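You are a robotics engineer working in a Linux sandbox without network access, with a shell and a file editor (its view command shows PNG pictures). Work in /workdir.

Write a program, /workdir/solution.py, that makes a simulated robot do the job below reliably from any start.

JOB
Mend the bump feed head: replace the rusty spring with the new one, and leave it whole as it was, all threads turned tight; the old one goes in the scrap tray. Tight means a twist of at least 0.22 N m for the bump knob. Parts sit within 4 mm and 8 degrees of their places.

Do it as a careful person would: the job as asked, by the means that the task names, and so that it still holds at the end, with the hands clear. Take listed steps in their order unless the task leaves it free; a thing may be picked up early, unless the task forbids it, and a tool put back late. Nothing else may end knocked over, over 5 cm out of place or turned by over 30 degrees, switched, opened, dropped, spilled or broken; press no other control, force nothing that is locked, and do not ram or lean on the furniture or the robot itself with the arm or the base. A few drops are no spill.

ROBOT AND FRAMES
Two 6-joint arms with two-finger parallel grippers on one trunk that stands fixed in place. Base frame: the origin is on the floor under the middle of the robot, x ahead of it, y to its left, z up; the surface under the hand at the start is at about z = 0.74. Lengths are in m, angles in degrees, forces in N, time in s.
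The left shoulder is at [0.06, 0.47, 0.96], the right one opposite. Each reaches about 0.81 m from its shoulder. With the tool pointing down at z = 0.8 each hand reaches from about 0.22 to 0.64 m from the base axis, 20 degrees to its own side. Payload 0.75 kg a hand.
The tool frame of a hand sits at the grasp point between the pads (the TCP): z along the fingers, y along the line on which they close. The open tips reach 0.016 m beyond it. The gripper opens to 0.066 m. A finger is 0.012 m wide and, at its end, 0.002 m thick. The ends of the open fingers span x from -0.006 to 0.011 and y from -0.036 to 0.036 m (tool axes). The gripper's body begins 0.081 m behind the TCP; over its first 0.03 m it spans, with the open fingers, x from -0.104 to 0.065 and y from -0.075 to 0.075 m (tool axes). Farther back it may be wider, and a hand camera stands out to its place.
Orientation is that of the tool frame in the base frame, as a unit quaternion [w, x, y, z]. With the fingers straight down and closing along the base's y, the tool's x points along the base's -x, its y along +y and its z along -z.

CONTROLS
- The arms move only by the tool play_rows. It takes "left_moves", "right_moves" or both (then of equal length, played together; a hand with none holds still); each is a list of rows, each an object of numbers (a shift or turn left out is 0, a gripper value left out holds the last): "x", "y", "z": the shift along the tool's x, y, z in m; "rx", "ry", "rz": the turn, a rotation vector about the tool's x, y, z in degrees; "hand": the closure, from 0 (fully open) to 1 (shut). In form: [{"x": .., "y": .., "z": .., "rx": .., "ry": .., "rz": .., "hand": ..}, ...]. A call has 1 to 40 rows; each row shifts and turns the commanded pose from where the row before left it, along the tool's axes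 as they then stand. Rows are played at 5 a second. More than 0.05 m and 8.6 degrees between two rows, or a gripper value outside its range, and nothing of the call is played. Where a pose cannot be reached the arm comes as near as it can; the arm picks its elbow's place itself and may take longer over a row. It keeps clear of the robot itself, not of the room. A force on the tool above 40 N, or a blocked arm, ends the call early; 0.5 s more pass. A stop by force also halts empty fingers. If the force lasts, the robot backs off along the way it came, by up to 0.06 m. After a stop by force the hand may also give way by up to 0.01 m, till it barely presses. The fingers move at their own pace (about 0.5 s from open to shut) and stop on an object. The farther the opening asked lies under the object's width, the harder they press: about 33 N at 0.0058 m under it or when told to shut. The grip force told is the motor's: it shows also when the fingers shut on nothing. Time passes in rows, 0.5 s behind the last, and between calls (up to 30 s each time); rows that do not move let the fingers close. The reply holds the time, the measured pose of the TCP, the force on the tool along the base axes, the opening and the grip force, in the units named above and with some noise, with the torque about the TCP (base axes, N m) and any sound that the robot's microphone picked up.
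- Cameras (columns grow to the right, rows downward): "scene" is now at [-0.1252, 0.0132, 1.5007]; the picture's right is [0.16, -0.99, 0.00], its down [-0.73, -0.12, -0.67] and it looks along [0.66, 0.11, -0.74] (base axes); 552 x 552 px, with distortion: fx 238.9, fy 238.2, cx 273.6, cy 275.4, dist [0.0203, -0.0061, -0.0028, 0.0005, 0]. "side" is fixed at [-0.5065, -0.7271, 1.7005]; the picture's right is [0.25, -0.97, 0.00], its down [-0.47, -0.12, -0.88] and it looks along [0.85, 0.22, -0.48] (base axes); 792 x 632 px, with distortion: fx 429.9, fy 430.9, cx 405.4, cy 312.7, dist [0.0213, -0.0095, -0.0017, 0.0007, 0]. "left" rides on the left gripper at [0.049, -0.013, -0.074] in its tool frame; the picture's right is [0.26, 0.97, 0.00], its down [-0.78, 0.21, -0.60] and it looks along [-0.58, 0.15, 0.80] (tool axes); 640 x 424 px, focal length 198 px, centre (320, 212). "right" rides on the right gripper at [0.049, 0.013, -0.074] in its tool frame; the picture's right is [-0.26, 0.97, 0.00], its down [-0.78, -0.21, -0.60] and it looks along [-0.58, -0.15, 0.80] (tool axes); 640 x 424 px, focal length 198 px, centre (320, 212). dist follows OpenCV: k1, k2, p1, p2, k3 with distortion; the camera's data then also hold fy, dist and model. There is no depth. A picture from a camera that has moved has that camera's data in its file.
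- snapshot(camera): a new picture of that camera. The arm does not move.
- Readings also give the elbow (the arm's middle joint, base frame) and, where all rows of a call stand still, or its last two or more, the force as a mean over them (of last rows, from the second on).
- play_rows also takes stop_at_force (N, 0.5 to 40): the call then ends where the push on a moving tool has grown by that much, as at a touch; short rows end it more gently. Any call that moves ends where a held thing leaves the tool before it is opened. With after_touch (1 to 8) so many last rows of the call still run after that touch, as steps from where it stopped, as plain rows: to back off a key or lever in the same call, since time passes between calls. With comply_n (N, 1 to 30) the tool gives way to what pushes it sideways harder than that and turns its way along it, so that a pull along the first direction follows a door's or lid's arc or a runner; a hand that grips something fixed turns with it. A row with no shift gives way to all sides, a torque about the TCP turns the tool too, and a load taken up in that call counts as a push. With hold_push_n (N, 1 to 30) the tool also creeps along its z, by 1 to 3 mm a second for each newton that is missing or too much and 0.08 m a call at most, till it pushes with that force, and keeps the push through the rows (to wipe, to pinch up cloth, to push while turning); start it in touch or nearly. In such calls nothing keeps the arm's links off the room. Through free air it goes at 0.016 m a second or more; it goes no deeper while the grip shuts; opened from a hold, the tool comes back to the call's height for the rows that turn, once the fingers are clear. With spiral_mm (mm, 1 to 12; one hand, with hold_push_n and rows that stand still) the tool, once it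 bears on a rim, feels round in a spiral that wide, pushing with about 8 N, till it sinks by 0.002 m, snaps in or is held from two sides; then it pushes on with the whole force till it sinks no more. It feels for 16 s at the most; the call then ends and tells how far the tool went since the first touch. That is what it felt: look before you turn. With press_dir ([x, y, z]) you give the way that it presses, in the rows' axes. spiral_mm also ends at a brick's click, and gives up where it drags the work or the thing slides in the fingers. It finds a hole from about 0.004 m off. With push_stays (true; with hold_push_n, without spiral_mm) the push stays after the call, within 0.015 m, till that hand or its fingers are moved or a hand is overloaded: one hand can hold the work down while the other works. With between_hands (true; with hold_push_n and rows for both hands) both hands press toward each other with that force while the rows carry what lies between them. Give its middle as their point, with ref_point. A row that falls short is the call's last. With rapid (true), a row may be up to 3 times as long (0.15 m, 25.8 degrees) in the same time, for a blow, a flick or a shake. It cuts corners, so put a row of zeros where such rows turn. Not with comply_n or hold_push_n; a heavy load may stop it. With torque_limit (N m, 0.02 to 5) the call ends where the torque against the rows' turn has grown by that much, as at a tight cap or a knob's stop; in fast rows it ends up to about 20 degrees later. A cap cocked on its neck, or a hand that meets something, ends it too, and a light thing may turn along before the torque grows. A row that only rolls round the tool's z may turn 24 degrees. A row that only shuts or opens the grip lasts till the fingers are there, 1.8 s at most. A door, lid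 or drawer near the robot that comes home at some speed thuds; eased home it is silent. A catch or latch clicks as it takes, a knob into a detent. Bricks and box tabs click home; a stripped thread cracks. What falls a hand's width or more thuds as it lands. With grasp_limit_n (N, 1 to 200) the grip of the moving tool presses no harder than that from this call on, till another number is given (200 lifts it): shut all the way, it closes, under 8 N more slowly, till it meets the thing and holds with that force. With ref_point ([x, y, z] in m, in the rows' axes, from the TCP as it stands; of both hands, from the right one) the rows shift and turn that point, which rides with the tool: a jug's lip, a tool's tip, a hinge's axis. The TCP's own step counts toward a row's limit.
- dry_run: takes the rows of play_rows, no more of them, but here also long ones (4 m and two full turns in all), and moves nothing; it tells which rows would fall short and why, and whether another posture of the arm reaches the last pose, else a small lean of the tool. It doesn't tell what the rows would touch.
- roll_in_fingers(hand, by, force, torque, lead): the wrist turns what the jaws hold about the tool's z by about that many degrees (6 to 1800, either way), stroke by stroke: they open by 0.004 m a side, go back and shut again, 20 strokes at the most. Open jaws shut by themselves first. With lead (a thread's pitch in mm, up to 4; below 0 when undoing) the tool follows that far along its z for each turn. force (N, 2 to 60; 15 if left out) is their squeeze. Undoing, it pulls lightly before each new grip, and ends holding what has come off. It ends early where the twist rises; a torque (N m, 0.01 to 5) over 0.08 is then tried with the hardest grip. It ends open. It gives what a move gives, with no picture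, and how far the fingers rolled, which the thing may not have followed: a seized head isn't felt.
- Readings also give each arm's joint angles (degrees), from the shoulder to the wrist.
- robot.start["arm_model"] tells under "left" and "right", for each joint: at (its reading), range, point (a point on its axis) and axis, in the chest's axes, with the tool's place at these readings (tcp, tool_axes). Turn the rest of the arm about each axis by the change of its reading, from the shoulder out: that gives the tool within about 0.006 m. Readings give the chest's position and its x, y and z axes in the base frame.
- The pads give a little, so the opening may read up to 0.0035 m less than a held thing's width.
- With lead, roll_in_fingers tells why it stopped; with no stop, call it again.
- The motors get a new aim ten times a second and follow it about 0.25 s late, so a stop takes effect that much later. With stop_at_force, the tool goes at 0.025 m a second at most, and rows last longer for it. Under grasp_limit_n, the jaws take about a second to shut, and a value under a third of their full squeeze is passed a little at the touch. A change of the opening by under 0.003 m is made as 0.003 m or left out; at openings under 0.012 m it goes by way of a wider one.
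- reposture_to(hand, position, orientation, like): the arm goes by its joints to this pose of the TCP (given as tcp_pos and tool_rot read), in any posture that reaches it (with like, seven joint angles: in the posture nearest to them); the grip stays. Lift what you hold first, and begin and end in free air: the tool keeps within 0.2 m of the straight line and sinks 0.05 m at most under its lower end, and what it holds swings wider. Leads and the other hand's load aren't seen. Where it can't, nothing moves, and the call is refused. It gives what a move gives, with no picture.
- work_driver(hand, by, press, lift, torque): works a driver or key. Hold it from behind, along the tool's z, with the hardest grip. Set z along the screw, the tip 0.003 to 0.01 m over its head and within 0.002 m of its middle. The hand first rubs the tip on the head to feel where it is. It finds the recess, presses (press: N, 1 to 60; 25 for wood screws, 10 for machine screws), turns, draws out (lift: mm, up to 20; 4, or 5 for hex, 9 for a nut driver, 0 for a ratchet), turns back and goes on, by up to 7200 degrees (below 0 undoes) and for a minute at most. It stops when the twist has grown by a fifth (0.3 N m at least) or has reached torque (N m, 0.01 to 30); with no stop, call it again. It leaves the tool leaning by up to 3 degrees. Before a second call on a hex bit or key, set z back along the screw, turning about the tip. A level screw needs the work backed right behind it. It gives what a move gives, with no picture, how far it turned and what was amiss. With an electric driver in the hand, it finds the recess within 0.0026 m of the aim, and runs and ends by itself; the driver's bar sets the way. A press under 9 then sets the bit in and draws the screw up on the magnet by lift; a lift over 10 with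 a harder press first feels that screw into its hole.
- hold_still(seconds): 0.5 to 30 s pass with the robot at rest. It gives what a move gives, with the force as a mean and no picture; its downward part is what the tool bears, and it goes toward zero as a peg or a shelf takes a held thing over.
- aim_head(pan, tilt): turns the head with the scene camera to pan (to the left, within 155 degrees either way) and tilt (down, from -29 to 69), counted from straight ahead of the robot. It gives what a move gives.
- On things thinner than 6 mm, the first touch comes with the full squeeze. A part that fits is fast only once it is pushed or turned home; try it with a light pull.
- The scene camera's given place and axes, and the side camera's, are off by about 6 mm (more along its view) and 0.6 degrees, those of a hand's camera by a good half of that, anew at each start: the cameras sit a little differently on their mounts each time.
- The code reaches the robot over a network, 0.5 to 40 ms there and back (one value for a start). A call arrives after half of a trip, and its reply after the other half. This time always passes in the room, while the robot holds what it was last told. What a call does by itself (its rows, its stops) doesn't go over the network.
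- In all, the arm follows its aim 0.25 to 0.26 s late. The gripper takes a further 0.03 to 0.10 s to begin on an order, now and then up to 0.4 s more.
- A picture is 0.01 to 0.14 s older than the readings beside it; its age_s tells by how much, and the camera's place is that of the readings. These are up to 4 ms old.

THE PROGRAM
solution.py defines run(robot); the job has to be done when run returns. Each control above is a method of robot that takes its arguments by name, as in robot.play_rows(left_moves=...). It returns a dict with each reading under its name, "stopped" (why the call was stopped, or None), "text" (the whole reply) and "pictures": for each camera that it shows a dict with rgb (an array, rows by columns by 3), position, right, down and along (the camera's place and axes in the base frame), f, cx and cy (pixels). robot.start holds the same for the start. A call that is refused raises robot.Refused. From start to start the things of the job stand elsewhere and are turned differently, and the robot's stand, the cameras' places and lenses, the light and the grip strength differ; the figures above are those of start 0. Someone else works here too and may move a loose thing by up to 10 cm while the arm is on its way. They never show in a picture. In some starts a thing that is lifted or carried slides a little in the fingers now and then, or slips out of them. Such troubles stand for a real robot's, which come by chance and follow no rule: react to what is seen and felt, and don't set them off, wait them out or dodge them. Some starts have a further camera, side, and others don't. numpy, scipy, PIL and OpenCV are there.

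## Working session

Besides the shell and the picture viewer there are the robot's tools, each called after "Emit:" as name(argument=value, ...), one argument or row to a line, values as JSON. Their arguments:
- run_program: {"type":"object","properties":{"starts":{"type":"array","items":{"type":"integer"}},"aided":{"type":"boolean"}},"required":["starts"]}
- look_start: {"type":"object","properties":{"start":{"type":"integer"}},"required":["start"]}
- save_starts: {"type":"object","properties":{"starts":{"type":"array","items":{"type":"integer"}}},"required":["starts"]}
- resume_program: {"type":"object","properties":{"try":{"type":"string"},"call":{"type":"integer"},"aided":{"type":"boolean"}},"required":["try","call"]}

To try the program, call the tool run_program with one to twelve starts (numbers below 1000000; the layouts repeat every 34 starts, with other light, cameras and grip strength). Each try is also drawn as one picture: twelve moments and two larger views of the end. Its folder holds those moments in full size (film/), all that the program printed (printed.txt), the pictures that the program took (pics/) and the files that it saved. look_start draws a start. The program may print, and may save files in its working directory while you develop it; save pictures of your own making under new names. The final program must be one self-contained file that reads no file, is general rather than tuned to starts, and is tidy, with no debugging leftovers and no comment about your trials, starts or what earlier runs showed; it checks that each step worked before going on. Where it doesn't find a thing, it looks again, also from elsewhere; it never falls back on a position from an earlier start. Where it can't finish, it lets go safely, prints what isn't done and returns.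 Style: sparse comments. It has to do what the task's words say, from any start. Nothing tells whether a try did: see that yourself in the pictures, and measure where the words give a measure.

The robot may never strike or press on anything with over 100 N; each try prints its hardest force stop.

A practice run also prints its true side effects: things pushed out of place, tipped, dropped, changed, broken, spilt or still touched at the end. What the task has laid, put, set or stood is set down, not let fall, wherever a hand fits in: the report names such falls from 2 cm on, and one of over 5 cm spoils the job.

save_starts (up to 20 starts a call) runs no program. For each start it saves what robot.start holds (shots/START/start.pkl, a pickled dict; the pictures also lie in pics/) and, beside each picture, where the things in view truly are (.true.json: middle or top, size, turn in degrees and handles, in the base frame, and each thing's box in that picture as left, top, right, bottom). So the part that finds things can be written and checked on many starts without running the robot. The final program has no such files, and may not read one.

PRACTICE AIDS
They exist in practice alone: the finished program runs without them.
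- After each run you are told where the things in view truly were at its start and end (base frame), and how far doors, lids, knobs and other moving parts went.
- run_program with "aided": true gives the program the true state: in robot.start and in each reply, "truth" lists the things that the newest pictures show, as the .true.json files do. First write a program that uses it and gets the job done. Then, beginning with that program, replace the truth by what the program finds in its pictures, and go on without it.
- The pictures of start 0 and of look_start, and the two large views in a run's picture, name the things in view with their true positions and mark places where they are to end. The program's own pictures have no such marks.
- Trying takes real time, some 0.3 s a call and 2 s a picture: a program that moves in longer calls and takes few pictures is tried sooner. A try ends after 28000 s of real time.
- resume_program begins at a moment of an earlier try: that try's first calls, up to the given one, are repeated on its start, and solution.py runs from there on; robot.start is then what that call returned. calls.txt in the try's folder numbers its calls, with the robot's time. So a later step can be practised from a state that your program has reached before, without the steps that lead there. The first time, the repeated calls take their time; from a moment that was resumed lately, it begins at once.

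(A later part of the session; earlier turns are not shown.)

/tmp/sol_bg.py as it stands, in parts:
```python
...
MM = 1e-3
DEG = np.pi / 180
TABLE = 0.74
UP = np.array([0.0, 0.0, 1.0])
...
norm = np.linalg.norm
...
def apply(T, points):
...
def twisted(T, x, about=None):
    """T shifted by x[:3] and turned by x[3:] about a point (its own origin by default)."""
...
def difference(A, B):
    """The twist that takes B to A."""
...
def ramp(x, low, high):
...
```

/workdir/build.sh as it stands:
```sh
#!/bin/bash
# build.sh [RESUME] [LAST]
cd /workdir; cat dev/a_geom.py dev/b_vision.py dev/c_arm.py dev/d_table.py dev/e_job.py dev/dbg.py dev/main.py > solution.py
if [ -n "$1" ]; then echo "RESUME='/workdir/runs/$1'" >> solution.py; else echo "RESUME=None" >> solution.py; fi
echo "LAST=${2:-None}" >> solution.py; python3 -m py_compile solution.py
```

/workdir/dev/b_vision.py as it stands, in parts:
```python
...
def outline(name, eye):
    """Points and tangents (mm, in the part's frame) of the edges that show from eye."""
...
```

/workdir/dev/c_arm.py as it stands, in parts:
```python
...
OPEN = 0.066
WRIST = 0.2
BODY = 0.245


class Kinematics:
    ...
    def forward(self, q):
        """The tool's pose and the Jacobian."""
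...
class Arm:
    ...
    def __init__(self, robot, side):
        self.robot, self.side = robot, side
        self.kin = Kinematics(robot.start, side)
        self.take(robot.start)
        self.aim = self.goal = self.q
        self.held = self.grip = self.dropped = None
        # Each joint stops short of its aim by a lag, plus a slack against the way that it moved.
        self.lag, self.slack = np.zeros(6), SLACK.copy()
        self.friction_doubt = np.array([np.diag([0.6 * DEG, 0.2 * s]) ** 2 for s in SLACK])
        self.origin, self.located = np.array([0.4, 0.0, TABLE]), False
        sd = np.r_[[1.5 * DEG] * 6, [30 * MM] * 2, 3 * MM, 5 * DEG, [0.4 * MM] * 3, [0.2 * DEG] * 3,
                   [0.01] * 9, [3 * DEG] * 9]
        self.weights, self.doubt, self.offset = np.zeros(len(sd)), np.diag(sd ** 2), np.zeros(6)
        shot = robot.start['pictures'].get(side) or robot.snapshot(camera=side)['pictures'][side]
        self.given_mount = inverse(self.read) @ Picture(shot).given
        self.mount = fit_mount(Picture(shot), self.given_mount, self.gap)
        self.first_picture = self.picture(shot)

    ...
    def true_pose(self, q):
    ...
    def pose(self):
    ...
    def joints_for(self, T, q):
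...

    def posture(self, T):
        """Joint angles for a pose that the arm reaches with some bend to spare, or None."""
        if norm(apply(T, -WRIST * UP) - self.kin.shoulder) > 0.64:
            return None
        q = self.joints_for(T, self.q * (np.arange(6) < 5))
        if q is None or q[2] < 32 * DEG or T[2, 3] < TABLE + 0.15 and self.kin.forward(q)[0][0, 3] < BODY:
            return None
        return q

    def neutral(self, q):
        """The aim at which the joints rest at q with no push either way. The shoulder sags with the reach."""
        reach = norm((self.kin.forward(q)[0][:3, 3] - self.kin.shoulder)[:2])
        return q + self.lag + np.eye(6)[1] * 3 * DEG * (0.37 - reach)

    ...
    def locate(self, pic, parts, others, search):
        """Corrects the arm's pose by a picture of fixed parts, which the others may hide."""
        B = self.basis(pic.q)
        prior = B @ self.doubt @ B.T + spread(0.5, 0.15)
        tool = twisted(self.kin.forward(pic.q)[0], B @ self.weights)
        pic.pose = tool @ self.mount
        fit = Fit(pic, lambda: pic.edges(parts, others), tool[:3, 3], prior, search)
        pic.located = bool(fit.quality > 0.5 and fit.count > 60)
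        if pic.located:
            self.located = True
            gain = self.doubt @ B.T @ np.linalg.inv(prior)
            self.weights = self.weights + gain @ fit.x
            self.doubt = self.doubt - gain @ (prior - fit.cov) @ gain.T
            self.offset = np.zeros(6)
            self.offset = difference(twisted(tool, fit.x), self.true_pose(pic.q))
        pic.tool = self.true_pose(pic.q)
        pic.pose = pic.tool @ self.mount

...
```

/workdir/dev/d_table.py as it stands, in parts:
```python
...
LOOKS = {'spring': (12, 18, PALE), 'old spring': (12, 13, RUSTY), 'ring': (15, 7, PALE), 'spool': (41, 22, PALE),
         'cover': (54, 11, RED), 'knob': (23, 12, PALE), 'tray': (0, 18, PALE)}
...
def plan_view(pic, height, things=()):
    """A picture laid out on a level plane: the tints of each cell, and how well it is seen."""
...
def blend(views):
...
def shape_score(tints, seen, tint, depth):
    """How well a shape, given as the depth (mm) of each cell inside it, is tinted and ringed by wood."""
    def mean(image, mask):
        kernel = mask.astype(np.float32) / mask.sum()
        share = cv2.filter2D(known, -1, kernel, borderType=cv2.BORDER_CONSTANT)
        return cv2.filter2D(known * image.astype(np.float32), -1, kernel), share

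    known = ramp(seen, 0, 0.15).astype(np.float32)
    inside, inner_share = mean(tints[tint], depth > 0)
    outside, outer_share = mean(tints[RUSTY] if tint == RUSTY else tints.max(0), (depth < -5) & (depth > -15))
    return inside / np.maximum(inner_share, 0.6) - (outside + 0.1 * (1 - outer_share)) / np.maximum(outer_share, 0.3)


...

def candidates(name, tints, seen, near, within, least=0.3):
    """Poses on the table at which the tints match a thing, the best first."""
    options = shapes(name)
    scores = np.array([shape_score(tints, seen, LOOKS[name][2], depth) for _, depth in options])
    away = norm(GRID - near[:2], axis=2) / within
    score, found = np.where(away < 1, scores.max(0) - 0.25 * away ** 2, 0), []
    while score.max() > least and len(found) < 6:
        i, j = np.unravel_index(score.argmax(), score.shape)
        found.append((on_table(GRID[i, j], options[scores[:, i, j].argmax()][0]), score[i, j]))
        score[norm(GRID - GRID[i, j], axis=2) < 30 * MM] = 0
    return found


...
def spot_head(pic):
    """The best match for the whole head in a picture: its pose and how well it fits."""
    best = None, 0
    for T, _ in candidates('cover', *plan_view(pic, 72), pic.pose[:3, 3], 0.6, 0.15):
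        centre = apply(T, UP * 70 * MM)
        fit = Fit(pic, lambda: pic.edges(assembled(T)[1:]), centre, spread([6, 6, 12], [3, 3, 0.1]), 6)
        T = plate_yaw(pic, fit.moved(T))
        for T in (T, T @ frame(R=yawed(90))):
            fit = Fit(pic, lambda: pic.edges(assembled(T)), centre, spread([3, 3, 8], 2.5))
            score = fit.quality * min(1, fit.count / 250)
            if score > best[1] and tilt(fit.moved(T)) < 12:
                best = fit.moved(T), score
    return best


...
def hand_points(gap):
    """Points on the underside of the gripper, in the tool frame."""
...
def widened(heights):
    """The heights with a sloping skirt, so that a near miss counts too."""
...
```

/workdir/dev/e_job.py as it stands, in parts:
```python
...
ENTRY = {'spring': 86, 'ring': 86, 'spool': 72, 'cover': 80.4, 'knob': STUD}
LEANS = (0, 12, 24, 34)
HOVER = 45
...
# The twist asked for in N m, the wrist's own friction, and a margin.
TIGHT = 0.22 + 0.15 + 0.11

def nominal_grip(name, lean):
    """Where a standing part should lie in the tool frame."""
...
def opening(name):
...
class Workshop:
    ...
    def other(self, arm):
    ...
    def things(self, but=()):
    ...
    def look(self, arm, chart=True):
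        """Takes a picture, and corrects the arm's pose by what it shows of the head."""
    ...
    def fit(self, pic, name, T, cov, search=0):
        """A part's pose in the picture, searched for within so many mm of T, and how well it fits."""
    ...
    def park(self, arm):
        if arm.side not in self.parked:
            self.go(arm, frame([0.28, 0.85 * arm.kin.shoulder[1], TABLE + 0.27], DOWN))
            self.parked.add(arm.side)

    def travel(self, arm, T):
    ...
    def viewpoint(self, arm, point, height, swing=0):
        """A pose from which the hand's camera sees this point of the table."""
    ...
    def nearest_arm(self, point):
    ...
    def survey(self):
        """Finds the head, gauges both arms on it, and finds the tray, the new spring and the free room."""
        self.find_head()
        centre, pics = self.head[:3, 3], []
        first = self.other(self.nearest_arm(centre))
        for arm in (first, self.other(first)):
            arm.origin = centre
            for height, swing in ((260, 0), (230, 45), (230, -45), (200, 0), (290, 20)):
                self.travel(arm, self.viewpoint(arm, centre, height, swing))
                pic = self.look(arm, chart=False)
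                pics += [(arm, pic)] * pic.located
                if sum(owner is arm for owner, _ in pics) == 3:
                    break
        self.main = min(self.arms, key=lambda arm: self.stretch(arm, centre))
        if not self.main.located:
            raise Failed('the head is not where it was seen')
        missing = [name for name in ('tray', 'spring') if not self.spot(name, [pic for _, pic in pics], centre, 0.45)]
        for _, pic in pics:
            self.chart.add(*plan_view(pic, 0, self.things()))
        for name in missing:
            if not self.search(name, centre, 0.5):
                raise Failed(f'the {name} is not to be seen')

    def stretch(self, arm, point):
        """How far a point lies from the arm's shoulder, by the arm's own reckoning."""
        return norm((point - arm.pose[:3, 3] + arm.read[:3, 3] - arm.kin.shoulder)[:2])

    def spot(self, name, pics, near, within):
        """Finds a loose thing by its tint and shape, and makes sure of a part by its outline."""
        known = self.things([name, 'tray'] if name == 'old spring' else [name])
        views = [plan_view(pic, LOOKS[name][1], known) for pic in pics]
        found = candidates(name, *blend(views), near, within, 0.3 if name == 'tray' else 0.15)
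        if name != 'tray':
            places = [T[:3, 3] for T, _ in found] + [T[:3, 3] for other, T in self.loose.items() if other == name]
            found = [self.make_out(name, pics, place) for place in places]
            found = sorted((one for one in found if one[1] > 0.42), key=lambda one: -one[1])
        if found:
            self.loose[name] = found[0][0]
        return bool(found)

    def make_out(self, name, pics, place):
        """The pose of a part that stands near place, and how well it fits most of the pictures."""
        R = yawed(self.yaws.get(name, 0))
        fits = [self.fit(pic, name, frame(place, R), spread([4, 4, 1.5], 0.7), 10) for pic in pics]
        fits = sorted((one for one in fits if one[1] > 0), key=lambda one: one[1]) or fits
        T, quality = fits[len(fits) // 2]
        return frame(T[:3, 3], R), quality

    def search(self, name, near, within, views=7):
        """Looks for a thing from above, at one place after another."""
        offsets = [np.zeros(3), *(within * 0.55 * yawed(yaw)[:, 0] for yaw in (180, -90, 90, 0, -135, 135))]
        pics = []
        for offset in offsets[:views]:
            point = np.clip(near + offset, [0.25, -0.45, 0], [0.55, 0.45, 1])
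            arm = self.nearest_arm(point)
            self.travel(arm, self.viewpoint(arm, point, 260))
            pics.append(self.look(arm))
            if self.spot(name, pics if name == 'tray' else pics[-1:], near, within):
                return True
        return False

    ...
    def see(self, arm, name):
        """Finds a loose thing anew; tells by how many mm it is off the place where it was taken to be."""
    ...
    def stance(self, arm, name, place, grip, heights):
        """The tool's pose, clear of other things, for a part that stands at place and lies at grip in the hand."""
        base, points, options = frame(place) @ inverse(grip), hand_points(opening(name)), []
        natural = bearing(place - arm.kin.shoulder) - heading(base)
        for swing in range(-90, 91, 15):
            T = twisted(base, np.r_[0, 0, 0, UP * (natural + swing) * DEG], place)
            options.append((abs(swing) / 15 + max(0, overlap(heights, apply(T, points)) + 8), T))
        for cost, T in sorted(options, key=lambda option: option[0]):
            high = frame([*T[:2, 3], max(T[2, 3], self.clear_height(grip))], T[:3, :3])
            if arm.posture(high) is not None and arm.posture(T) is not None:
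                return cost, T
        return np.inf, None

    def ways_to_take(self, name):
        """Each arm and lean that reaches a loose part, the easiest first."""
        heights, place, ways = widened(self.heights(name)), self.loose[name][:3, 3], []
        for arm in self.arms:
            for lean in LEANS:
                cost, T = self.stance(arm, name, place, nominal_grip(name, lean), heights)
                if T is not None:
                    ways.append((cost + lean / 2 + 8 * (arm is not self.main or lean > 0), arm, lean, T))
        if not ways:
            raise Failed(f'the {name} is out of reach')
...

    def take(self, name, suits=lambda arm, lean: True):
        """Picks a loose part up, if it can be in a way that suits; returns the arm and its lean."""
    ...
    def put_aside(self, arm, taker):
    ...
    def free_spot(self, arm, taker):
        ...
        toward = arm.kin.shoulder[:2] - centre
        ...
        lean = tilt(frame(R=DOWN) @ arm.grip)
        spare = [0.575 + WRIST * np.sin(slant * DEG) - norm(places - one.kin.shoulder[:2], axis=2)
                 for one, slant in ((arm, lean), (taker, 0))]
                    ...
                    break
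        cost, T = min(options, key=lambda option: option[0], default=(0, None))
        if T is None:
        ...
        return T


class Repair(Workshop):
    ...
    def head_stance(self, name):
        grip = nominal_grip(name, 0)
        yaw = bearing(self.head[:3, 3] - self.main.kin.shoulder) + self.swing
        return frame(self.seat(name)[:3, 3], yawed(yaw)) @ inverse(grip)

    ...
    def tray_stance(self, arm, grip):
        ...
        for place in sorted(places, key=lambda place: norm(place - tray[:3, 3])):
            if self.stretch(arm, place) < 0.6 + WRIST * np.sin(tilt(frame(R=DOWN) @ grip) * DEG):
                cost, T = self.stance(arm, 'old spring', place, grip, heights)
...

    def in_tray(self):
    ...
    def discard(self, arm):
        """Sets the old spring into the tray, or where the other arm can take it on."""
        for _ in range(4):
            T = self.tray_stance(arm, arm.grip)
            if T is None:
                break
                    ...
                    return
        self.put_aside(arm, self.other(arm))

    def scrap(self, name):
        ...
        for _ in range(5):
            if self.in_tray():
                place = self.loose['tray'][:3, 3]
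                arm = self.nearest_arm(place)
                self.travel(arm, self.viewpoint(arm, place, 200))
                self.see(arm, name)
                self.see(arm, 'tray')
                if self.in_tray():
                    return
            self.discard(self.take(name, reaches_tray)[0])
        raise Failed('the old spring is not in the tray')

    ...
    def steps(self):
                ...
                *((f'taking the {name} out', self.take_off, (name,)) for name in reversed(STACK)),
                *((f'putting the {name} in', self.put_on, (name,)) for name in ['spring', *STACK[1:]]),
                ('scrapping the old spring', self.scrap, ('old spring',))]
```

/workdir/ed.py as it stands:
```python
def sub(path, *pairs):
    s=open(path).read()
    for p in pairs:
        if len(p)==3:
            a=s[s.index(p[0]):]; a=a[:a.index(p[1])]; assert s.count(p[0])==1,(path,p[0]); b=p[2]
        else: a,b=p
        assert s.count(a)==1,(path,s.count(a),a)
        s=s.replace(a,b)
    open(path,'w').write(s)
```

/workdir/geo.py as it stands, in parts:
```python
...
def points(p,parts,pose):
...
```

```bash
cd /workdir && python3 - <<'E'
from ed import sub
sub('dev/c_arm.py',
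 ("BODY = 0.245\n","# The robot's own base, which no part of a hand may enter: up to this x and this height.\nBASE = np.array([0.176, np.inf, TABLE + 0.095])\n"),
 ("        self.origin, self.located = np.array([0.4, 0.0, TABLE]), False\n","        self.origin, self.shoulder, self.located = np.array([0.4, 0.0, TABLE]), self.kin.shoulder, False\n"),
 ("    def posture(self, T):","    def neutral(",'''    def posture(self, T, gap=OPEN):
        """Joint angles for a pose that the arm reaches with some bend to spare, or None."""
        if norm(apply(T, -WRIST * UP) - self.shoulder) > 0.64:
            return None
        q = self.joints_for(T, self.q * (np.arange(6) < 5))
        if q is None or q[2] < 32 * DEG or (apply(self.kin.forward(q)[0], hand_points(gap)) < BASE).all(1).any():
            return None
        return q

    def stretch(self, points):
        return norm(points[..., :2] - self.shoulder[:2], axis=-1)

'''),
 ("            self.offset = difference(twisted(tool, fit.x), self.true_pose(pic.q))\n",
  "            self.offset = difference(twisted(tool, fit.x), self.true_pose(pic.q))\n"
  "            error = self.true_pose(pic.q) - self.kin.forward(pic.q)[0]\n"
  "            self.shoulder = self.kin.shoulder + apply(error, -WRIST * UP)\n"),
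)
sub('dev/d_table.py',
 ("    def mean(image, mask):","    known = ramp(seen",'''    def mean(image, mask):
        kernel = mask.astype(np.float32) / mask.sum()
        return [cv2.filter2D(layer.astype(np.float32), -1, kernel, borderType=cv2.BORDER_CONSTANT)
                for layer in (known * image, known)]

'''),
 ("ramp(seen, 0, 0.15).astype(np.float32)","ramp(seen, 0, 0.15)"),
 ("def candidates(name, tints, seen, near, within, least=0.3):","def candidates(name, tints, seen, near, within, least=0.15):"),
 ("pic.pose[:3, 3], 0.6, 0.15):","pic.pose[:3, 3], 0.6):"),
)
s=open('dev/e_job.py').read()
s=s.replace('arm.kin.shoulder','arm.shoulder').replace('main.kin.shoulder','main.shoulder').replace('0.85 * arm.shoulder[1]','0.85 * arm.kin.shoulder[1]')
open('dev/e_job.py','w').write(s)
sub('dev/e_job.py',
 ("LEANS = (0, 12, 24, 34)","LEANS = (0, 12, -12, 24, 34)"),
 ("TIGHT = 0.22 + 0.15 + 0.11","TIGHT = 0.22 + 0.15 + 0.15"),
 ("key=lambda arm: norm(point[:2] - arm.shoulder[:2]))","key=lambda arm: arm.stretch(point))"),
 ("self.main = min(self.arms, key=lambda arm: self.stretch(arm, centre))","self.main = self.nearest_arm(centre)"),
 ("    def stretch(self, arm, point):","    def make_out(",'''    def spot(self, name, pics, near, within):
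        """Finds a loose thing by its tint and shape, and makes sure of a part by its outline."""
        known = self.things([name, 'tray'] if name == 'old spring' else [name])
        views = [plan_view(pic, LOOKS[name][1], known) for pic in pics]
        if name == 'tray':
            found = [one for view in views for one in candidates(name, *view, near, within, 0.65)]
        else:
            places = [T for T, _ in candidates(name, *blend(views), near, within)]
            places += [self.loose[name]] if name in self.loose else []
            found = [self.make_out(name, pics, T[:3, 3]) for T in places]
        T, quality = max(found, key=lambda one: one[1], default=(None, 0))
        if quality > 0.42:
            self.loose[name] = T
        return quality > 0.42

'''),
 ("        pics = []\n        for offset in offsets[:views]:","        for offset in offsets[:views]:"),
 ("            pics.append(self.look(arm))\n            if self.spot(name, pics if name == 'tray' else pics[-1:], near, within):","            if self.spot(name, [self.look(arm)], near, within):"),
 ("arm.posture(high) is not None and arm.posture(T) is not None:","arm.posture(high) is not None and arm.posture(T, opening(name)) is not None:"),
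 ("cost + lean / 2 + 8 * (arm is not self.main or lean > 0)","cost + abs(lean) / 2 + 8 * (arm is not self.main or lean != 0)"),
 ("        spare = [0.575","        cost, T = min(options",'''        spare = [(0.575 + WRIST * np.sin(slant * DEG) - one.stretch(places)) / MM
                 for one, slant in ((arm, lean), (taker, 0))]
        cost = norm(places - near, axis=2) / MM + 6 * np.maximum(0, max(22, 55 - LOOKS[name][0]) - room)
        cost += 6 * np.maximum(0, 15 - spare[1]) + 4 * np.maximum(0, 225 - (places[..., 0] - arm.shoulder[0]) / MM)
        cost[(room < 12) | (spare[0] < 0)] = np.inf
        heights, options = widened(heights), []
        for index in np.argsort(cost, None)[:90:3]:
            if np.isfinite(cost.flat[index]):
                place = np.r_[places.reshape(-1, 2)[index], TABLE]
                setting, T = self.stance(arm, name, place, arm.grip, heights)
                taking = min(20, self.stance(taker, name, place, nominal_grip(name, 0), heights)[0])
                options.append((cost.flat[index] + 8 * (setting + taking), T))
                if max(setting, taking) < 3:
                    break
'''),
 ("if self.stretch(arm, place) < 0.6","if arm.stretch(place) < 0.6"),
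 ("        self.put_aside(arm, self.other(arm))\n","        self.put_aside(arm, self.nearest_arm(self.loose['tray'][:3, 3]))\n"),
 ("            if self.in_tray():\n                place =","            self.discard(self.take(",'''            place = self.loose['tray'][:3, 3]
            arm = self.nearest_arm(place)
            self.travel(arm, self.viewpoint(arm, place, 200))
            if self.in_tray():
                self.see(arm, name)
            self.see(arm, 'tray')
            if self.in_tray():
                return
'''),
 ("        for _ in range(4):\n            arm, lean = self.take(name)\n","        for count in range(5):\n            arm, lean = self.take(name, lambda arm, lean: arm is self.main or count % 2 == 0)\n"),
 ("                *((f'putting the {name} in'","                ('scrapping the old spring', self.scrap, ('old spring',)),\n                *((f'putting the {name} in'"),
 ("                ('scrapping the old spring', self.scrap, ('old spring',))]","                ('checking the scrap tray', self.scrap, ('old spring',))]"),
)
E
grep -n "BODY\|kin.shoulder" dev/e_job.py dev/c_arm.py; ./build.sh && (python3 mock.py 17 2>&1 | tail -4 & python3 mock.py "0:move('ring',230,(-80,10))" 2>&1 | tail -5; wait)
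```

```text
dev/e_job.py:73:            self.go(arm, frame([0.28, 0.85 * arm.kin.shoulder[1], TABLE + 0.27], DOWN))
dev/c_arm.py:61:        self.origin, self.shoulder, self.located = np.array([0.4, 0.0, TABLE]), self.kin.shoulder, False
dev/c_arm.py:127:        reach = norm((self.kin.forward(q)[0][:3, 3] - self.kin.shoulder)[:2])
dev/c_arm.py:155:            self.shoulder = self.kin.shoulder + apply(error, -WRIST * UP)
[18 20s] head [369.6 124.9] left {'tray': ('[   4.4 -252.9]', 90), 'spring': ('[  33.6 -151.5]', 0)}
[418 513s] DONE
[418 513s] real 91 cpu 73
    {'old spring': (0, 1, 4), 'ring': (0, 0, 60), 'spool': (0, 0, 40), 'cover': (0, 0, 58), 'knob': (1, -1, 89), 'spring': (0, 0, 34)} 0.001083833899949191 True
[18 20s] head [408.1  66.6] left {'tray': ('[  25.9 -250.6]', 90), 'spring': ('[-111.5  -38.4]', 0)}
   * move ring 230.09999999999746
[399 495s] DONE
[399 495s] real 93 cpu 73
    {'old spring': (1, 0, 4), 'ring': (0, 0, 60), 'spool': (0, 0, 40), 'cover': (0, 0, 58), 'knob': (1, -1, 89), 'spring': (0, 0, 34)} 0.0014245638117868205 True
```

Emit:
run_program(
  starts=[45,46,51,55,57,58,59,60,61,62,63,64],
  aided=true,
)

```text
start 45: the program ran to its end; ended at 526 s after 376 calls; force stops 0; side effects: none; picture: runs/023_start45/film.png
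truly, at the start (base frame, m): new spring middle [0.283, 0.009, 0.753], turned 71.0 degrees; head cover middle [0.37, 0.13, 0.812], turned -90.0 degrees; bump knob middle [0.37, 0.13, 0.841], turned -90.0 degrees; scrap tray top [0.39, -0.12, 0.744], turned -90.0 degrees; scrap tray middle [0.39, -0.12, 0.751], turned -90.0 degrees; leaflet middle [0.632, 0.191, 0.873], turned -78.0 degrees
truly, at the end (base frame, m): head cover middle [0.37, 0.13, 0.812], turned -89.0 degrees; bump knob middle [0.37, 0.13, 0.841], turned 118.0 degrees; rusty spring middle [0.39, -0.119, 0.757], turned -113.0 degrees; scrap tray top [0.39, -0.12, 0.744], turned -90.0 degrees; scrap tray middle [0.39, -0.12, 0.751], turned -90.0 degrees; hose coupler middle [0.22, 0.725, 0.765], turned -90.0 degrees; leaflet middle [0.632, 0.191, 0.873], turned -78.0 degrees; nozzle cap middle [0.295, 0.75, 0.748], turned -90.0 degrees
[18 23s] head [353.9 137.1] left {'tray': ('[  30.1 -251.1]', 90), 'spring': ('[ -82.  -124.7]', 0)}
[376 526s] DONE
[376 526s] real 686 cpu 32

start 46: the program ran to its end; ended at 537 s after 397 calls; force stops 0; side effects: none; picture: runs/023_start46/film.png
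truly, at the start (base frame, m): new spring middle [0.386, -0.008, 0.753], turned 170.0 degrees; head cover middle [0.37, 0.13, 0.812], turned -90.0 degrees; bump knob middle [0.37, 0.13, 0.841], turned -90.0 degrees; scrap tray top [0.39, -0.12, 0.744], turned -90.0 degrees; scrap tray middle [0.39, -0.12, 0.751], turned -90.0 degrees; leaflet middle [0.591, 0.231, 0.873], turned -90.0 degrees
truly, at the end (base frame, m): new spring middle [0.369, 0.129, 0.787], turned -174.0 degrees; head cover middle [0.37, 0.13, 0.812], turned -91.0 degrees; bump knob middle [0.37, 0.13, 0.841], turned 125.0 degrees; rusty spring middle [0.387, -0.119, 0.757], turned -120.0 degrees; scrap tray top [0.39, -0.12, 0.744], turned -90.0 degrees; leaflet middle [0.591, 0.231, 0.873], turned -90.0 degrees; scrap tray middle [0.39, -0.12, 0.751], turned -90.0 degrees; hose coupler middle [0.22, 0.725, 0.765], turned -90.0 degrees; nozzle cap middle [0.295, 0.75, 0.748], turned -90.0 degrees
[18 22s] head [353.6 139.4] left {'tray': ('[  34.4 -251.4]', 96), 'spring': ('[  23.6 -138.2]', 0)}
[397 537s] DONE
[397 537s] real 701 cpu 34

start 51: the program ran to its end; ended at 540 s after 398 calls; force stops 0; side effects: none; picture: runs/023_start51/film.png
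truly, at the start (base frame, m): new spring middle [0.412, -0.018, 0.753], turned 110.0 degrees; wound spool middle [0.37, 0.13, 0.805], turned -90.0 degrees; head cover middle [0.37, 0.13, 0.812], turned -90.0 degrees; bump knob middle [0.37, 0.13, 0.841], turned -90.0 degrees; scrap tray top [0.39, -0.12, 0.744], turned -90.0 degrees; scrap tray middle [0.39, -0.12, 0.751], turned -90.0 degrees; leaflet middle [0.606, 0.063, 0.873], turned -94.0 degrees
truly, at the end (base frame, m): new spring middle [0.371, 0.129, 0.787], turned 119.0 degrees; head cover middle [0.37, 0.13, 0.812], turned -90.0 degrees; bump knob middle [0.37, 0.13, 0.841], turned 110.0 degrees; rusty spring middle [0.392, -0.119, 0.757], turned -120.0 degrees; scrap tray top [0.39, -0.12, 0.744], turned -90.0 degrees; scrap tray middle [0.39, -0.12, 0.751], turned -90.0 degrees; hose coupler middle [0.22, 0.725, 0.765], turned -90.0 degrees
[18 22s] head [372. 166.] left {'tray': ('[  26. -252.]', 90), 'spring': ('[  44.3 -148.7]', 0)}
[398 540s] DONE
[398 540s] real 712 cpu 33

start 55: the program ran to its end; ended at 533 s after 393 calls; force stops 0; side effects: none; picture: runs/023_start55/film.png
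truly, at the start (base frame, m): new spring middle [0.456, -0.011, 0.753], turned -20.0 degrees; head cover middle [0.42, 0.13, 0.812], turned -90.0 degrees; bump knob middle [0.42, 0.13, 0.841], turned -90.0 degrees; scrap tray top [0.344, -0.085, 0.744], turned 174.0 degrees; scrap tray middle [0.344, -0.085, 0.751], turned 174.0 degrees; leaflet middle [0.618, 0.027, 0.873], turned -87.0 degrees
truly, at the end (base frame, m): new spring middle [0.421, 0.131, 0.787], turned 2.0 degrees; head cover middle [0.42, 0.13, 0.812], turned -90.0 degrees; bump knob middle [0.42, 0.13, 0.841], turned 126.0 degrees; rusty spring middle [0.348, -0.085, 0.757], turned -115.0 degrees; scrap tray top [0.344, -0.085, 0.744], turned 174.0 degrees; scrap tray middle [0.344, -0.085, 0.751], turned 174.0 degrees; hose coupler middle [0.27, 0.725, 0.765], turned -90.0 degrees; nozzle cap middle [0.345, 0.75, 0.748], turned -90.0 degrees
[18 23s] head [384.7 114.3] left {'tray': ('[ -66.7 -218.3]', 0), 'spring': ('[  35.7 -146.3]', 0)}
[393 533s] DONE
[393 533s] real 697 cpu 34

start 57: the program ran to its end; ended at 563 s after 414 calls; force stops 0; side effects: none; picture: runs/023_start57/film.png
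truly, at the start (base frame, m): new spring middle [0.284, -0.014, 0.753], turned 144.0 degrees; head cover middle [0.37, 0.08, 0.812], turned -90.0 degrees; bump knob middle [0.37, 0.08, 0.841], turned -90.0 degrees; scrap tray top [0.39, -0.17, 0.744], turned -90.0 degrees; scrap tray middle [0.39, -0.17, 0.751], turned -90.0 degrees; leaflet middle [0.641, 0.056, 0.873], turned -93.0 degrees
truly, at the end (base frame, m): head cover middle [0.37, 0.08, 0.812], turned -88.0 degrees; bump knob middle [0.37, 0.08, 0.841], turned 115.0 degrees; rusty spring middle [0.393, -0.168, 0.757], turned -115.0 degrees; scrap tray top [0.39, -0.17, 0.744], turned -90.0 degrees; scrap tray middle [0.39, -0.17, 0.751], turned -90.0 degrees
[18 24s] head [368.1  70.7] left {'tray': ('[  23.9 -250.7]', 90), 'spring': ('[-85.1 -94.7]', 0)}
[414 563s] DONE
[414 563s] real 733 cpu 34

start 58: the program ran to its end; ended at 525 s after 377 calls; force stops 0; side effects: none; picture: runs/023_start58/film.png
truly, at the start (base frame, m): new spring middle [0.361, 0.075, 0.753], turned 148.0 degrees; head cover middle [0.42, 0.18, 0.812], turned -90.0 degrees; bump knob middle [0.42, 0.18, 0.841], turned -90.0 degrees; scrap tray top [0.44, -0.07, 0.744], turned -90.0 degrees; scrap tray middle [0.44, -0.07, 0.751], turned -90.0 degrees; leaflet middle [0.614, 0.294, 0.873], turned -86.0 degrees
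truly, at the end (base frame, m): new spring middle [0.42, 0.181, 0.787], turned 163.0 degrees; head cover middle [0.42, 0.18, 0.812], turned -91.0 degrees; bump knob middle [0.42, 0.18, 0.841], turned 116.0 degrees; rusty spring middle [0.442, -0.068, 0.757], turned -124.0 degrees; scrap tray top [0.44, -0.07, 0.744], turned -90.0 degrees; leaflet middle [0.614, 0.294, 0.873], turned -86.0 degrees; scrap tray middle [0.44, -0.07, 0.751], turned -90.0 degrees
[18 24s] head [413.2 187.1] left {'tray': ('[  24.8 -253.1]', 90), 'spring': ('[ -58.5 -105.7]', 0)}
[377 525s] DONE
[377 525s] real 689 cpu 33

start 59: the program ran to its end; ended at 505 s after 362 calls; force stops 0; side effects: none; picture: runs/023_start59/film.png
truly, at the start (base frame, m): new spring middle [0.549, -0.176, 0.753], turned -135.0 degrees; head cover middle [0.495, -0.099, 0.812], turned -135.0 degrees; bump knob middle [0.495, -0.099, 0.841], turned -135.0 degrees; scrap tray top [0.352, -0.13, 0.744], turned 134.0 degrees; scrap tray middle [0.352, -0.13, 0.751], turned 134.0 degrees; leaflet middle [0.626, -0.353, 0.873], turned -141.0 degrees
truly, at the end (base frame, m): wound spool middle [0.495, -0.099, 0.805], turned -134.0 degrees; head cover middle [0.495, -0.099, 0.812], turned -131.0 degrees; bump knob middle [0.495, -0.099, 0.841], turned 44.0 degrees; rusty spring middle [0.353, -0.133, 0.757], turned -126.0 degrees; scrap tray top [0.352, -0.13, 0.744], turned 134.0 degrees; scrap tray middle [0.352, -0.13, 0.751], turned 134.0 degrees; leaflet middle [0.626, -0.353, 0.873], turned -141.0 degrees
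[18 23s] head [487.9 -93.5] right {'tray': ('[-141.9  -36.5]', 132), 'spring': ('[ 58.  -76.3]', 0)}
[362 505s] DONE
[362 505s] real 671 cpu 29

start 60: the program ran to its end; ended at 500 s after 383 calls; force stops 0; side effects: none; picture: runs/023_start60/film.png
truly, at the start (base frame, m): new spring middle [0.302, 0.173, 0.753], turned 4.0 degrees; head cover middle [0.42, 0.18, 0.812], turned -90.0 degrees; bump knob middle [0.42, 0.18, 0.841], turned -90.0 degrees; scrap tray top [0.432, 0.035, 0.744], turned -47.0 degrees; scrap tray middle [0.432, 0.035, 0.751], turned -47.0 degrees; leaflet middle [0.651, 0.149, 0.873], turned -92.0 degrees
truly, at the end (base frame, m): head cover middle [0.42, 0.18, 0.812], turned -89.0 degrees; bump knob middle [0.42, 0.18, 0.841], turned 116.0 degrees; rusty spring middle [0.435, 0.033, 0.757], turned -100.0 degrees; scrap tray top [0.432, 0.035, 0.744], turned -47.0 degrees; hose coupler middle [0.27, 0.775, 0.765], turned -90.0 degrees
[18 22s] head [398.9 156.2] left {'tray': ('[  11.1 -146.2]', 132), 'spring': ('[-118.3   -6.7]', 0)}
[107 163s] MISHAP the spool has slipped out of the fingers
[107 163s] STOP stopped in row 5 (left hand): the held thing left the tool; the commanded pose is now the measured o 
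[383 500s] DONE
[383 500s] real 665 cpu 31

start 61: the program ran to its end; ended at 529 s after 377 calls; force stops 0; side effects: none; picture: runs/023_start61/film.png
truly, at the start (base frame, m): new spring middle [0.49, 0.15, 0.753], turned 130.0 degrees; head cover middle [0.42, 0.03, 0.812], turned -90.0 degrees; bump knob middle [0.42, 0.03, 0.841], turned -90.0 degrees; scrap tray top [0.44, -0.22, 0.744], turned -90.0 degrees; scrap tray middle [0.44, -0.22, 0.751], turned -90.0 degrees; leaflet middle [0.695, -0.009, 0.873], turned -95.0 degrees
truly, at the end (base frame, m): wound spool middle [0.42, 0.03, 0.805], turned -90.0 degrees; head cover middle [0.42, 0.03, 0.812], turned -90.0 degrees; bump knob middle [0.42, 0.03, 0.841], turned 129.0 degrees; rusty spring middle [0.441, -0.218, 0.757], turned -133.0 degrees; scrap tray top [0.44, -0.22, 0.744], turned -90.0 degrees; hose coupler middle [0.27, 0.625, 0.765], turned -90.0 degrees; scrap tray middle [0.44, -0.22, 0.751], turned -90.0 degrees; nozzle cap middle [0.345, 0.65, 0.748], turned -90.0 degrees
[18 24s] head [425.2  13.1] left {'tray': ('[  22.8 -251.1]', 90), 'spring': ('[ 68.9 120.4]', 0)}
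[377 529s] DONE
[377 529s] real 702 cpu 34

start 62: the program ran to its end; ended at 537 s after 383 calls; force stops 0; side effects: none; picture: runs/023_start62/film.png
truly, at the start (base frame, m): new spring middle [0.314, 0.018, 0.753], turned -89.0 degrees; wound spool middle [0.42, 0.08, 0.805], turned -90.0 degrees; head cover middle [0.42, 0.08, 0.812], turned -90.0 degrees; bump knob middle [0.42, 0.08, 0.841], turned -90.0 degrees; scrap tray top [0.44, -0.17, 0.744], turned -90.0 degrees; scrap tray middle [0.44, -0.17, 0.751], turned -90.0 degrees; leaflet middle [0.69, 0.165, 0.873], turned -75.0 degrees
truly, at the end (base frame, m): new spring middle [0.419, 0.08, 0.787], turned -74.0 degrees; head cover middle [0.42, 0.08, 0.812], turned -86.0 degrees; bump knob middle [0.42, 0.08, 0.841], turned 87.0 degrees; rusty spring middle [0.443, -0.167, 0.757], turned -161.0 degrees; scrap tray top [0.44, -0.17, 0.744], turned -90.0 degrees; hose coupler middle [0.27, 0.675, 0.765], turned -90.0 degrees; scrap tray middle [0.44, -0.17, 0.751], turned -90.0 degrees; nozzle cap middle [0.345, 0.7, 0.748], turned -90.0 degrees
[18 23s] head [421.1  69.5] left {'tray': ('[  32.9 -249.5]', 96), 'spring': ('[-103.7  -65.9]', 0)}
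[383 537s] DONE
[383 537s] real 732 cpu 33

start 63: the program ran to its end; ended at 523 s after 380 calls; force stops 0; side effects: none; picture: runs/023_start63/film.png
truly, at the start (base frame, m): new spring middle [0.35, 0.067, 0.753], turned 26.0 degrees; wound spool middle [0.37, 0.18, 0.805], turned -90.0 degrees; head cover middle [0.37, 0.18, 0.812], turned -90.0 degrees; bump knob middle [0.37, 0.18, 0.841], turned -90.0 degrees; scrap tray top [0.39, -0.07, 0.744], turned -90.0 degrees; scrap tray middle [0.39, -0.07, 0.751], turned -90.0 degrees; leaflet middle [0.606, 0.148, 0.873], turned -91.0 degrees
truly, at the end (base frame, m): new spring middle [0.37, 0.18, 0.787], turned 38.0 degrees; head cover middle [0.37, 0.18, 0.812], turned -91.0 degrees; bump knob middle [0.37, 0.18, 0.841], turned 120.0 degrees; rusty spring middle [0.396, -0.066, 0.757], turned -123.0 degrees; scrap tray top [0.39, -0.07, 0.744], turned -90.0 degrees; scrap tray middle [0.39, -0.07, 0.751], turned -90.0 degrees; leaflet middle [0.606, 0.148, 0.873], turned -91.0 degrees
[18 23s] head [348.  177.3] left {'tray': ('[  14.  -253.3]', 90), 'spring': ('[ -23.7 -113.3]', 0)}
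[380 523s] DONE
[380 523s] real 695 cpu 33

start 64: the program ran to its end; ended at 514 s after 375 calls; force stops 0; side effects: none; picture: runs/023_start64/film.png
truly, at the start (base frame, m): new spring middle [0.287, 0.003, 0.753], turned 34.0 degrees; head cover middle [0.37, 0.13, 0.812], turned -90.0 degrees; bump knob middle [0.37, 0.13, 0.841], turned -90.0 degrees; scrap tray top [0.39, -0.12, 0.744], turned -90.0 degrees; scrap tray middle [0.39, -0.12, 0.751], turned -90.0 degrees; leaflet middle [0.568, 0.011, 0.873], turned -86.0 degrees
truly, at the end (base frame, m): new spring middle [0.369, 0.129, 0.787], turned 51.0 degrees; head cover middle [0.37, 0.13, 0.812], turned -91.0 degrees; bump knob middle [0.37, 0.13, 0.841], turned 127.0 degrees; rusty spring middle [0.391, -0.12, 0.757], turned -112.0 degrees; scrap tray top [0.39, -0.12, 0.744], turned -90.0 degrees; scrap tray middle [0.39, -0.12, 0.751], turned -90.0 degrees; hose coupler middle [0.22, 0.725, 0.765], turned -90.0 degrees; nozzle cap middle [0.295, 0.75, 0.748], turned -90.0 degrees
[18 23s] head [368.6 134.3] left {'tray': ('[  29.4 -252.3]', 90), 'spring': ('[ -78.7 -129.5]', 0)}
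[375 514s] DONE
[375 514s] real 705 cpu 33
```

```bash
cd /workdir && mkdir -p bak/023 && cp dev/*.py solution.py bak/023/; awk '$1>=92 && $1<=120' runs/023_start60/log.txt | grep -v "FIT spool 0.[0-2]" | cut -c1-230 | head -70; python3 dig.py 023 2>&1 | cut -c1-260
```

```text
  92   147       TRUTH head cover [0.383, 0.322, 0.759] yaw -75.0 tilt 0 [0.745, 0.772]
  92   147    l bears.step 3 p [-34.7 142.2  36.1] e [-0.7  2.8 -0.8] F [-2  2  2] Tz -0.02 gap 50.9 foot 5.2  
  93   148       TRUTH head cover [0.383, 0.322, 0.756] yaw -76.0 tilt 0 [0.743, 0.77]
  93   148    l bears.step 1 p [-34.6 142.1  33.6] e [-0.7  2.6 -1.1] F [-2  2  2] Tz 0.02 gap 50.9 foot 2.7  
  94   148       TRUTH head cover [0.384, 0.322, 0.754] yaw -76.0 tilt 0 [0.741, 0.768]
  94   148    l bears.step 1 p [-34.  141.7  31.7] e [-0.1  2.3 -1. ] F [-1  0  3] Tz -0.03 gap 50.9 foot 0.8  
  95   149    l bears.step 1 p [-34.1 141.8  30.7] e [-0.1  2.4  0.1] F [-2  1  9] Tz -0.07 gap 50.9 foot -0.1  
  96   150    l release.set_gap 2 p [-33.4 141.6  30.6] e [ 0.6 -0.2 -0.1] F [ 0  1 -2] Tz -0.03 gap 66.1   
  97   152    l set_down.release 5 p [-31.8 142.5  77.5] e [1.7 0.9 1.8] F [-1  1 -5] Tz -0.05 gap 66.1   
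  98   152  LOOK l False 0.81 58 [ 0.2  1.1  0.1  0.1 -0.1  0. ]
  98   152  CAND cover [('[-34.9 141.8]', 0, 0.85), ('[-10.9 159.8]', 0, 0.17)]
  98   152  FIT cover 0.7 227 from [-34.9 141.8   0. ] to [-35.3 142.4  -0.1] tilt 0.1
  98   152  FIT cover 0.08 250 from [-10.9 159.8   0. ] to [ -2.3 160.9   1.1] tilt 0.1
  98   152  FIT cover 0.7 227 from [-35.  142.3   0. ] to [-35.3 142.4  -0.1] tilt 0.1
  98   152 ===== 3 taking the spool out
  99   154    l travel.go 9 p [  2.3  -2.6 132.3] e [ 1.5 -2.  -0.1] F [-7  7 -1] Tz 0.06 gap 66.1   
 100   154  LOOK l True 0.73 372 [ 0.1 -0.1 -0.5  0.1  0.1  0. ]
 100   154  FIT spool 0.77 200 from [ 0.  0. 40.] to [ 0.   0.  41.4] tilt 0.4
 101   156    l draw.set_gap 2 p [  3.5  -2.7 132. ] e [ 1.2 -0.  -0.1] F [ 2 -2  0] Tz 0.1 gap 57.0   
 102   157    l take_off.draw 4 p [  0.4  -0.4 102.7] e [-0.4  0.2 -0.3] F [ 1 -2  3] Tz 0.08 gap 57.0   
 103   158    l draw.grasp 3 p [ 0.8 -0.9 84.6] e [-0.  -0.3 -0.4] F [ 1 -1  3] Tz -0.01 gap 57.0   
 104   160    l close_on.set_gap 2 p [ 0.6 -0.6 84.6] e [-0.2  0.2  0. ] F [-1  0  0] Tz -0.02 gap 37.6   
 105   161       TRUTH wound spool [0.42, 0.18, 0.81] yaw -90.0 tilt 0 [0.786, 0.835]
 105   161    l lift_out.step 2 p [ 1.1 -0.7 90.1] e [ 0.5 -0.1 -0.5] F [ 4 -4 -4] Tz 0.01 gap 37.6 foot 45.5  
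 106   162       TRUTH wound spool [0.419, 0.18, 0.817] yaw -90.0 tilt 0 [0.792, 0.842]
 106   162    l lift_out.step 3 p [ 0.2  0.1 96.9] e [-0.2  0.7 -3.4] F [ 0  0 -6] Tz -0.03 gap 37.6 foot 52.3  
 107   163       TRUTH wound spool [0.42, 0.181, 0.805] yaw -87.0 tilt 0 [0.78, 0.829]
 107   163 # MISHAP the spool has slipped out of the fingers
 107   163    l lift_out.step 5 p [ -0.3   0.6 112.8] e [0. 0. 0.] F [-1 -1 -2] Tz 0.17 gap 6.8  stopped in row 5 (left hand): the held thing left the tool; the commanded pose is now the measured one 
 107   163 # STOP stopped in row 5 (left hand): the held thing left the tool; the commanded pose is now the measured o 
 108   164    l release.set_gap 2 p [  0.9  -0.3 112. ] e [ 1.3 -0.9 -0.8] F [ 6 -5 -1] Tz 0.11 gap 40.3   
 109   166    l empty_hands.release 5 p [  0.7   0.7 156.6] e [-0.2  1.  -0.5] F [ 0  0 -4] Tz 0.03 gap 40.3   
 110   168    l travel.go 5 p [-18.9  13.2 259. ] e [ 0.3 -1.9 -1. ] F [ 0  0 -4] Tz -0.05 gap 40.3   
 111   168  LOOK l True 0.71 515 [ 0.3 -0.4 -0.8  0.1  0.   0. ]
 111   168  CAND spool []
 112   170    l travel.go 7 p [ -0.5  -0.9 133.2] e [-1.3 -0.3  0.8] F [ 1 -2  3] Tz 0.0 gap 40.3   
 113   170  LOOK l True 0.62 408 [-0.  -0.2 -0.2  0.   0.1 -0. ]
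 113   170  FIT spool 0.72 191 from [ 0.  0. 40.] to [-0.4  0.7 41.3] tilt 0.4
 114   171    l travel.go 1 p [ -0.1   1.  131.6] e [-0.9  1.6 -0.8] F [-8  6  0] Tz 0.08 gap 40.3   
 115   171  LOOK l True 0.71 336 [-0.2 -0.1 -0.2  0.   0.  -0. ]
 115   171  FIT spool 0.72 190 from [ 0.  0. 40.] to [-0.4  0.8 41.3] tilt 0.3
 116   172    l draw.set_gap 2 p [ -1.3   1.6 132. ] e [-1.   0.5  0.5] F [-6  3 -2] Tz 0.13 gap 57.4   
 117   173    l take_off.draw 3 p [  2.7  -1.1 104.5] e [ 1.9 -0.5  1.5] F [ 1 -1  3] Tz -0.04 gap 57.4   
 118   175    l draw.grasp 4 p [ 2.5 -1.2 85.8] e [ 1.7 -0.6  0.8] F [ 2 -2  3] Tz 0.01 gap 57.4   
 119   176    l grasp.settle 2 p [ 1.1 -0.6 83.9] e [ 0.3 -0.  -1.1] F [ 9 -6 -3] Tz -0.04 gap 57.4   
 120   177    l close_on.set_gap 2 p [ 1.  -0.5 84.3] e [-0.1  0.1  0.4] F [-3  3  0] Tz -0.05 gap 37.6   
45 | 18:s0 fit spring q0.0 d0 t0; 213:MOVED wound spool 65; snap@25 | Tz 0.19 0.67
46 | 119:TILT thrust ring 27 z71; 119:s4 fit ring q0.25 d1 t1; 127:s4 fit ring q0.51 d1 t12; 229:s7 fit spring q0.85 d2 t5; snap@24 | Tz 0.19 0.63
51 | 18:s0 fit spring q0.44 d2 t0; 303:s10 fit cover q0.42 d1 t0; 310:s10 fit cover q0.44 d1 t1; snap@18 | Tz 0.39 0.42 0.52 0.56
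55 | 18:s0 fit spring q0.66 d6 t0; 64:s1 fit knob q0.37 d1 t1; 120:TILT thrust ring 28 z72; 120:s4 fit ring q0.27 d1 t3; 128:s4 fit ring q0.4 d1 t10; 297:s10 fit cover q0.37 d1 t0; 304:s10 fit cover q0.43 d1 t0; snap@31 | Tz 0.15 0.56
57 | 85:s2 fit cover q0.21 d1 t1; 114:s4 fit ring q0.85 d5 t2; 178:s7 fit spring q0.47 d1 t0; 181:s7 fit spring q0.49 d1 t0; 228:TILT thrust ring 12 z79; 229:s8 retry; 237:s8 retry; 245:s8 retry; 250:s8 fit ring q0.36 d2 t0; 263:s8 retry; 270:TILT thrust ring 
58 | 18:s0 fit spring q0.47 d2 t0; 120:s4 fit ring q0.83 d5 t2; 129:s4 fit ring q0.39 d1 t2; 281:s10 fit cover q0.4 d2 t0; 288:s10 fit cover q0.47 d1 t0; snap@26 | Tz -0.02 0.5 0.55
59 | 18:s0 fit spring q0.0 d0 t0; 267:s10 fit cover q0.39 d6 t1; 274:s10 fit cover q0.45 d1 t1; snap@27 | Tz 0.39 0.56
60 | 18:s0 fit spring q0.45 d6 t0; 107:MISHAP the spool has slipped out of the fingers; 107:STOP stopped in row 5 (left hand): the held thing left the tool; the c; 136:TILT thrust ring 25 z73; 136:s4 fit ring q0.33 d1 t3; 144:s4 fit ring q0.47 d1 t13; 284:s10 
61 | 18:s0 fit spring q0.49 d2 t0; 210:s7 fit spring q0.53 d3 t5; snap@26 | Tz 0.27 0.64
62 | 157:MOVED rusty spring 44; 158:MOVED rusty spring 16; 158:s6 fit old spring q0.81 d5 t0; 282:s10 fit cover q0.43 d1 t0; 289:s10 fit cover q0.45 d1 t0; snap@27 | Tz 0.07 0.47 0.93
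63 | 18:s0 fit spring q0.48 d2 t0; 68:bears.step Fz20; 110:bears.step Fz20; 115:TILT thrust ring 25 z73; 115:s4 fit ring q0.32 d1 t0; 123:s4 fit ring q0.48 d1 t14; snap@19 | Tz 0.26 0.27 0.53
64 | 18:s0 fit spring q0.26 d1 t0; 62:s1 fit knob q0.47 d1 t0; 283:s10 fit cover q0.38 d2 t0; 290:s10 fit cover q0.44 d1 t0; snap@21 | Tz 0.12 0.63
```

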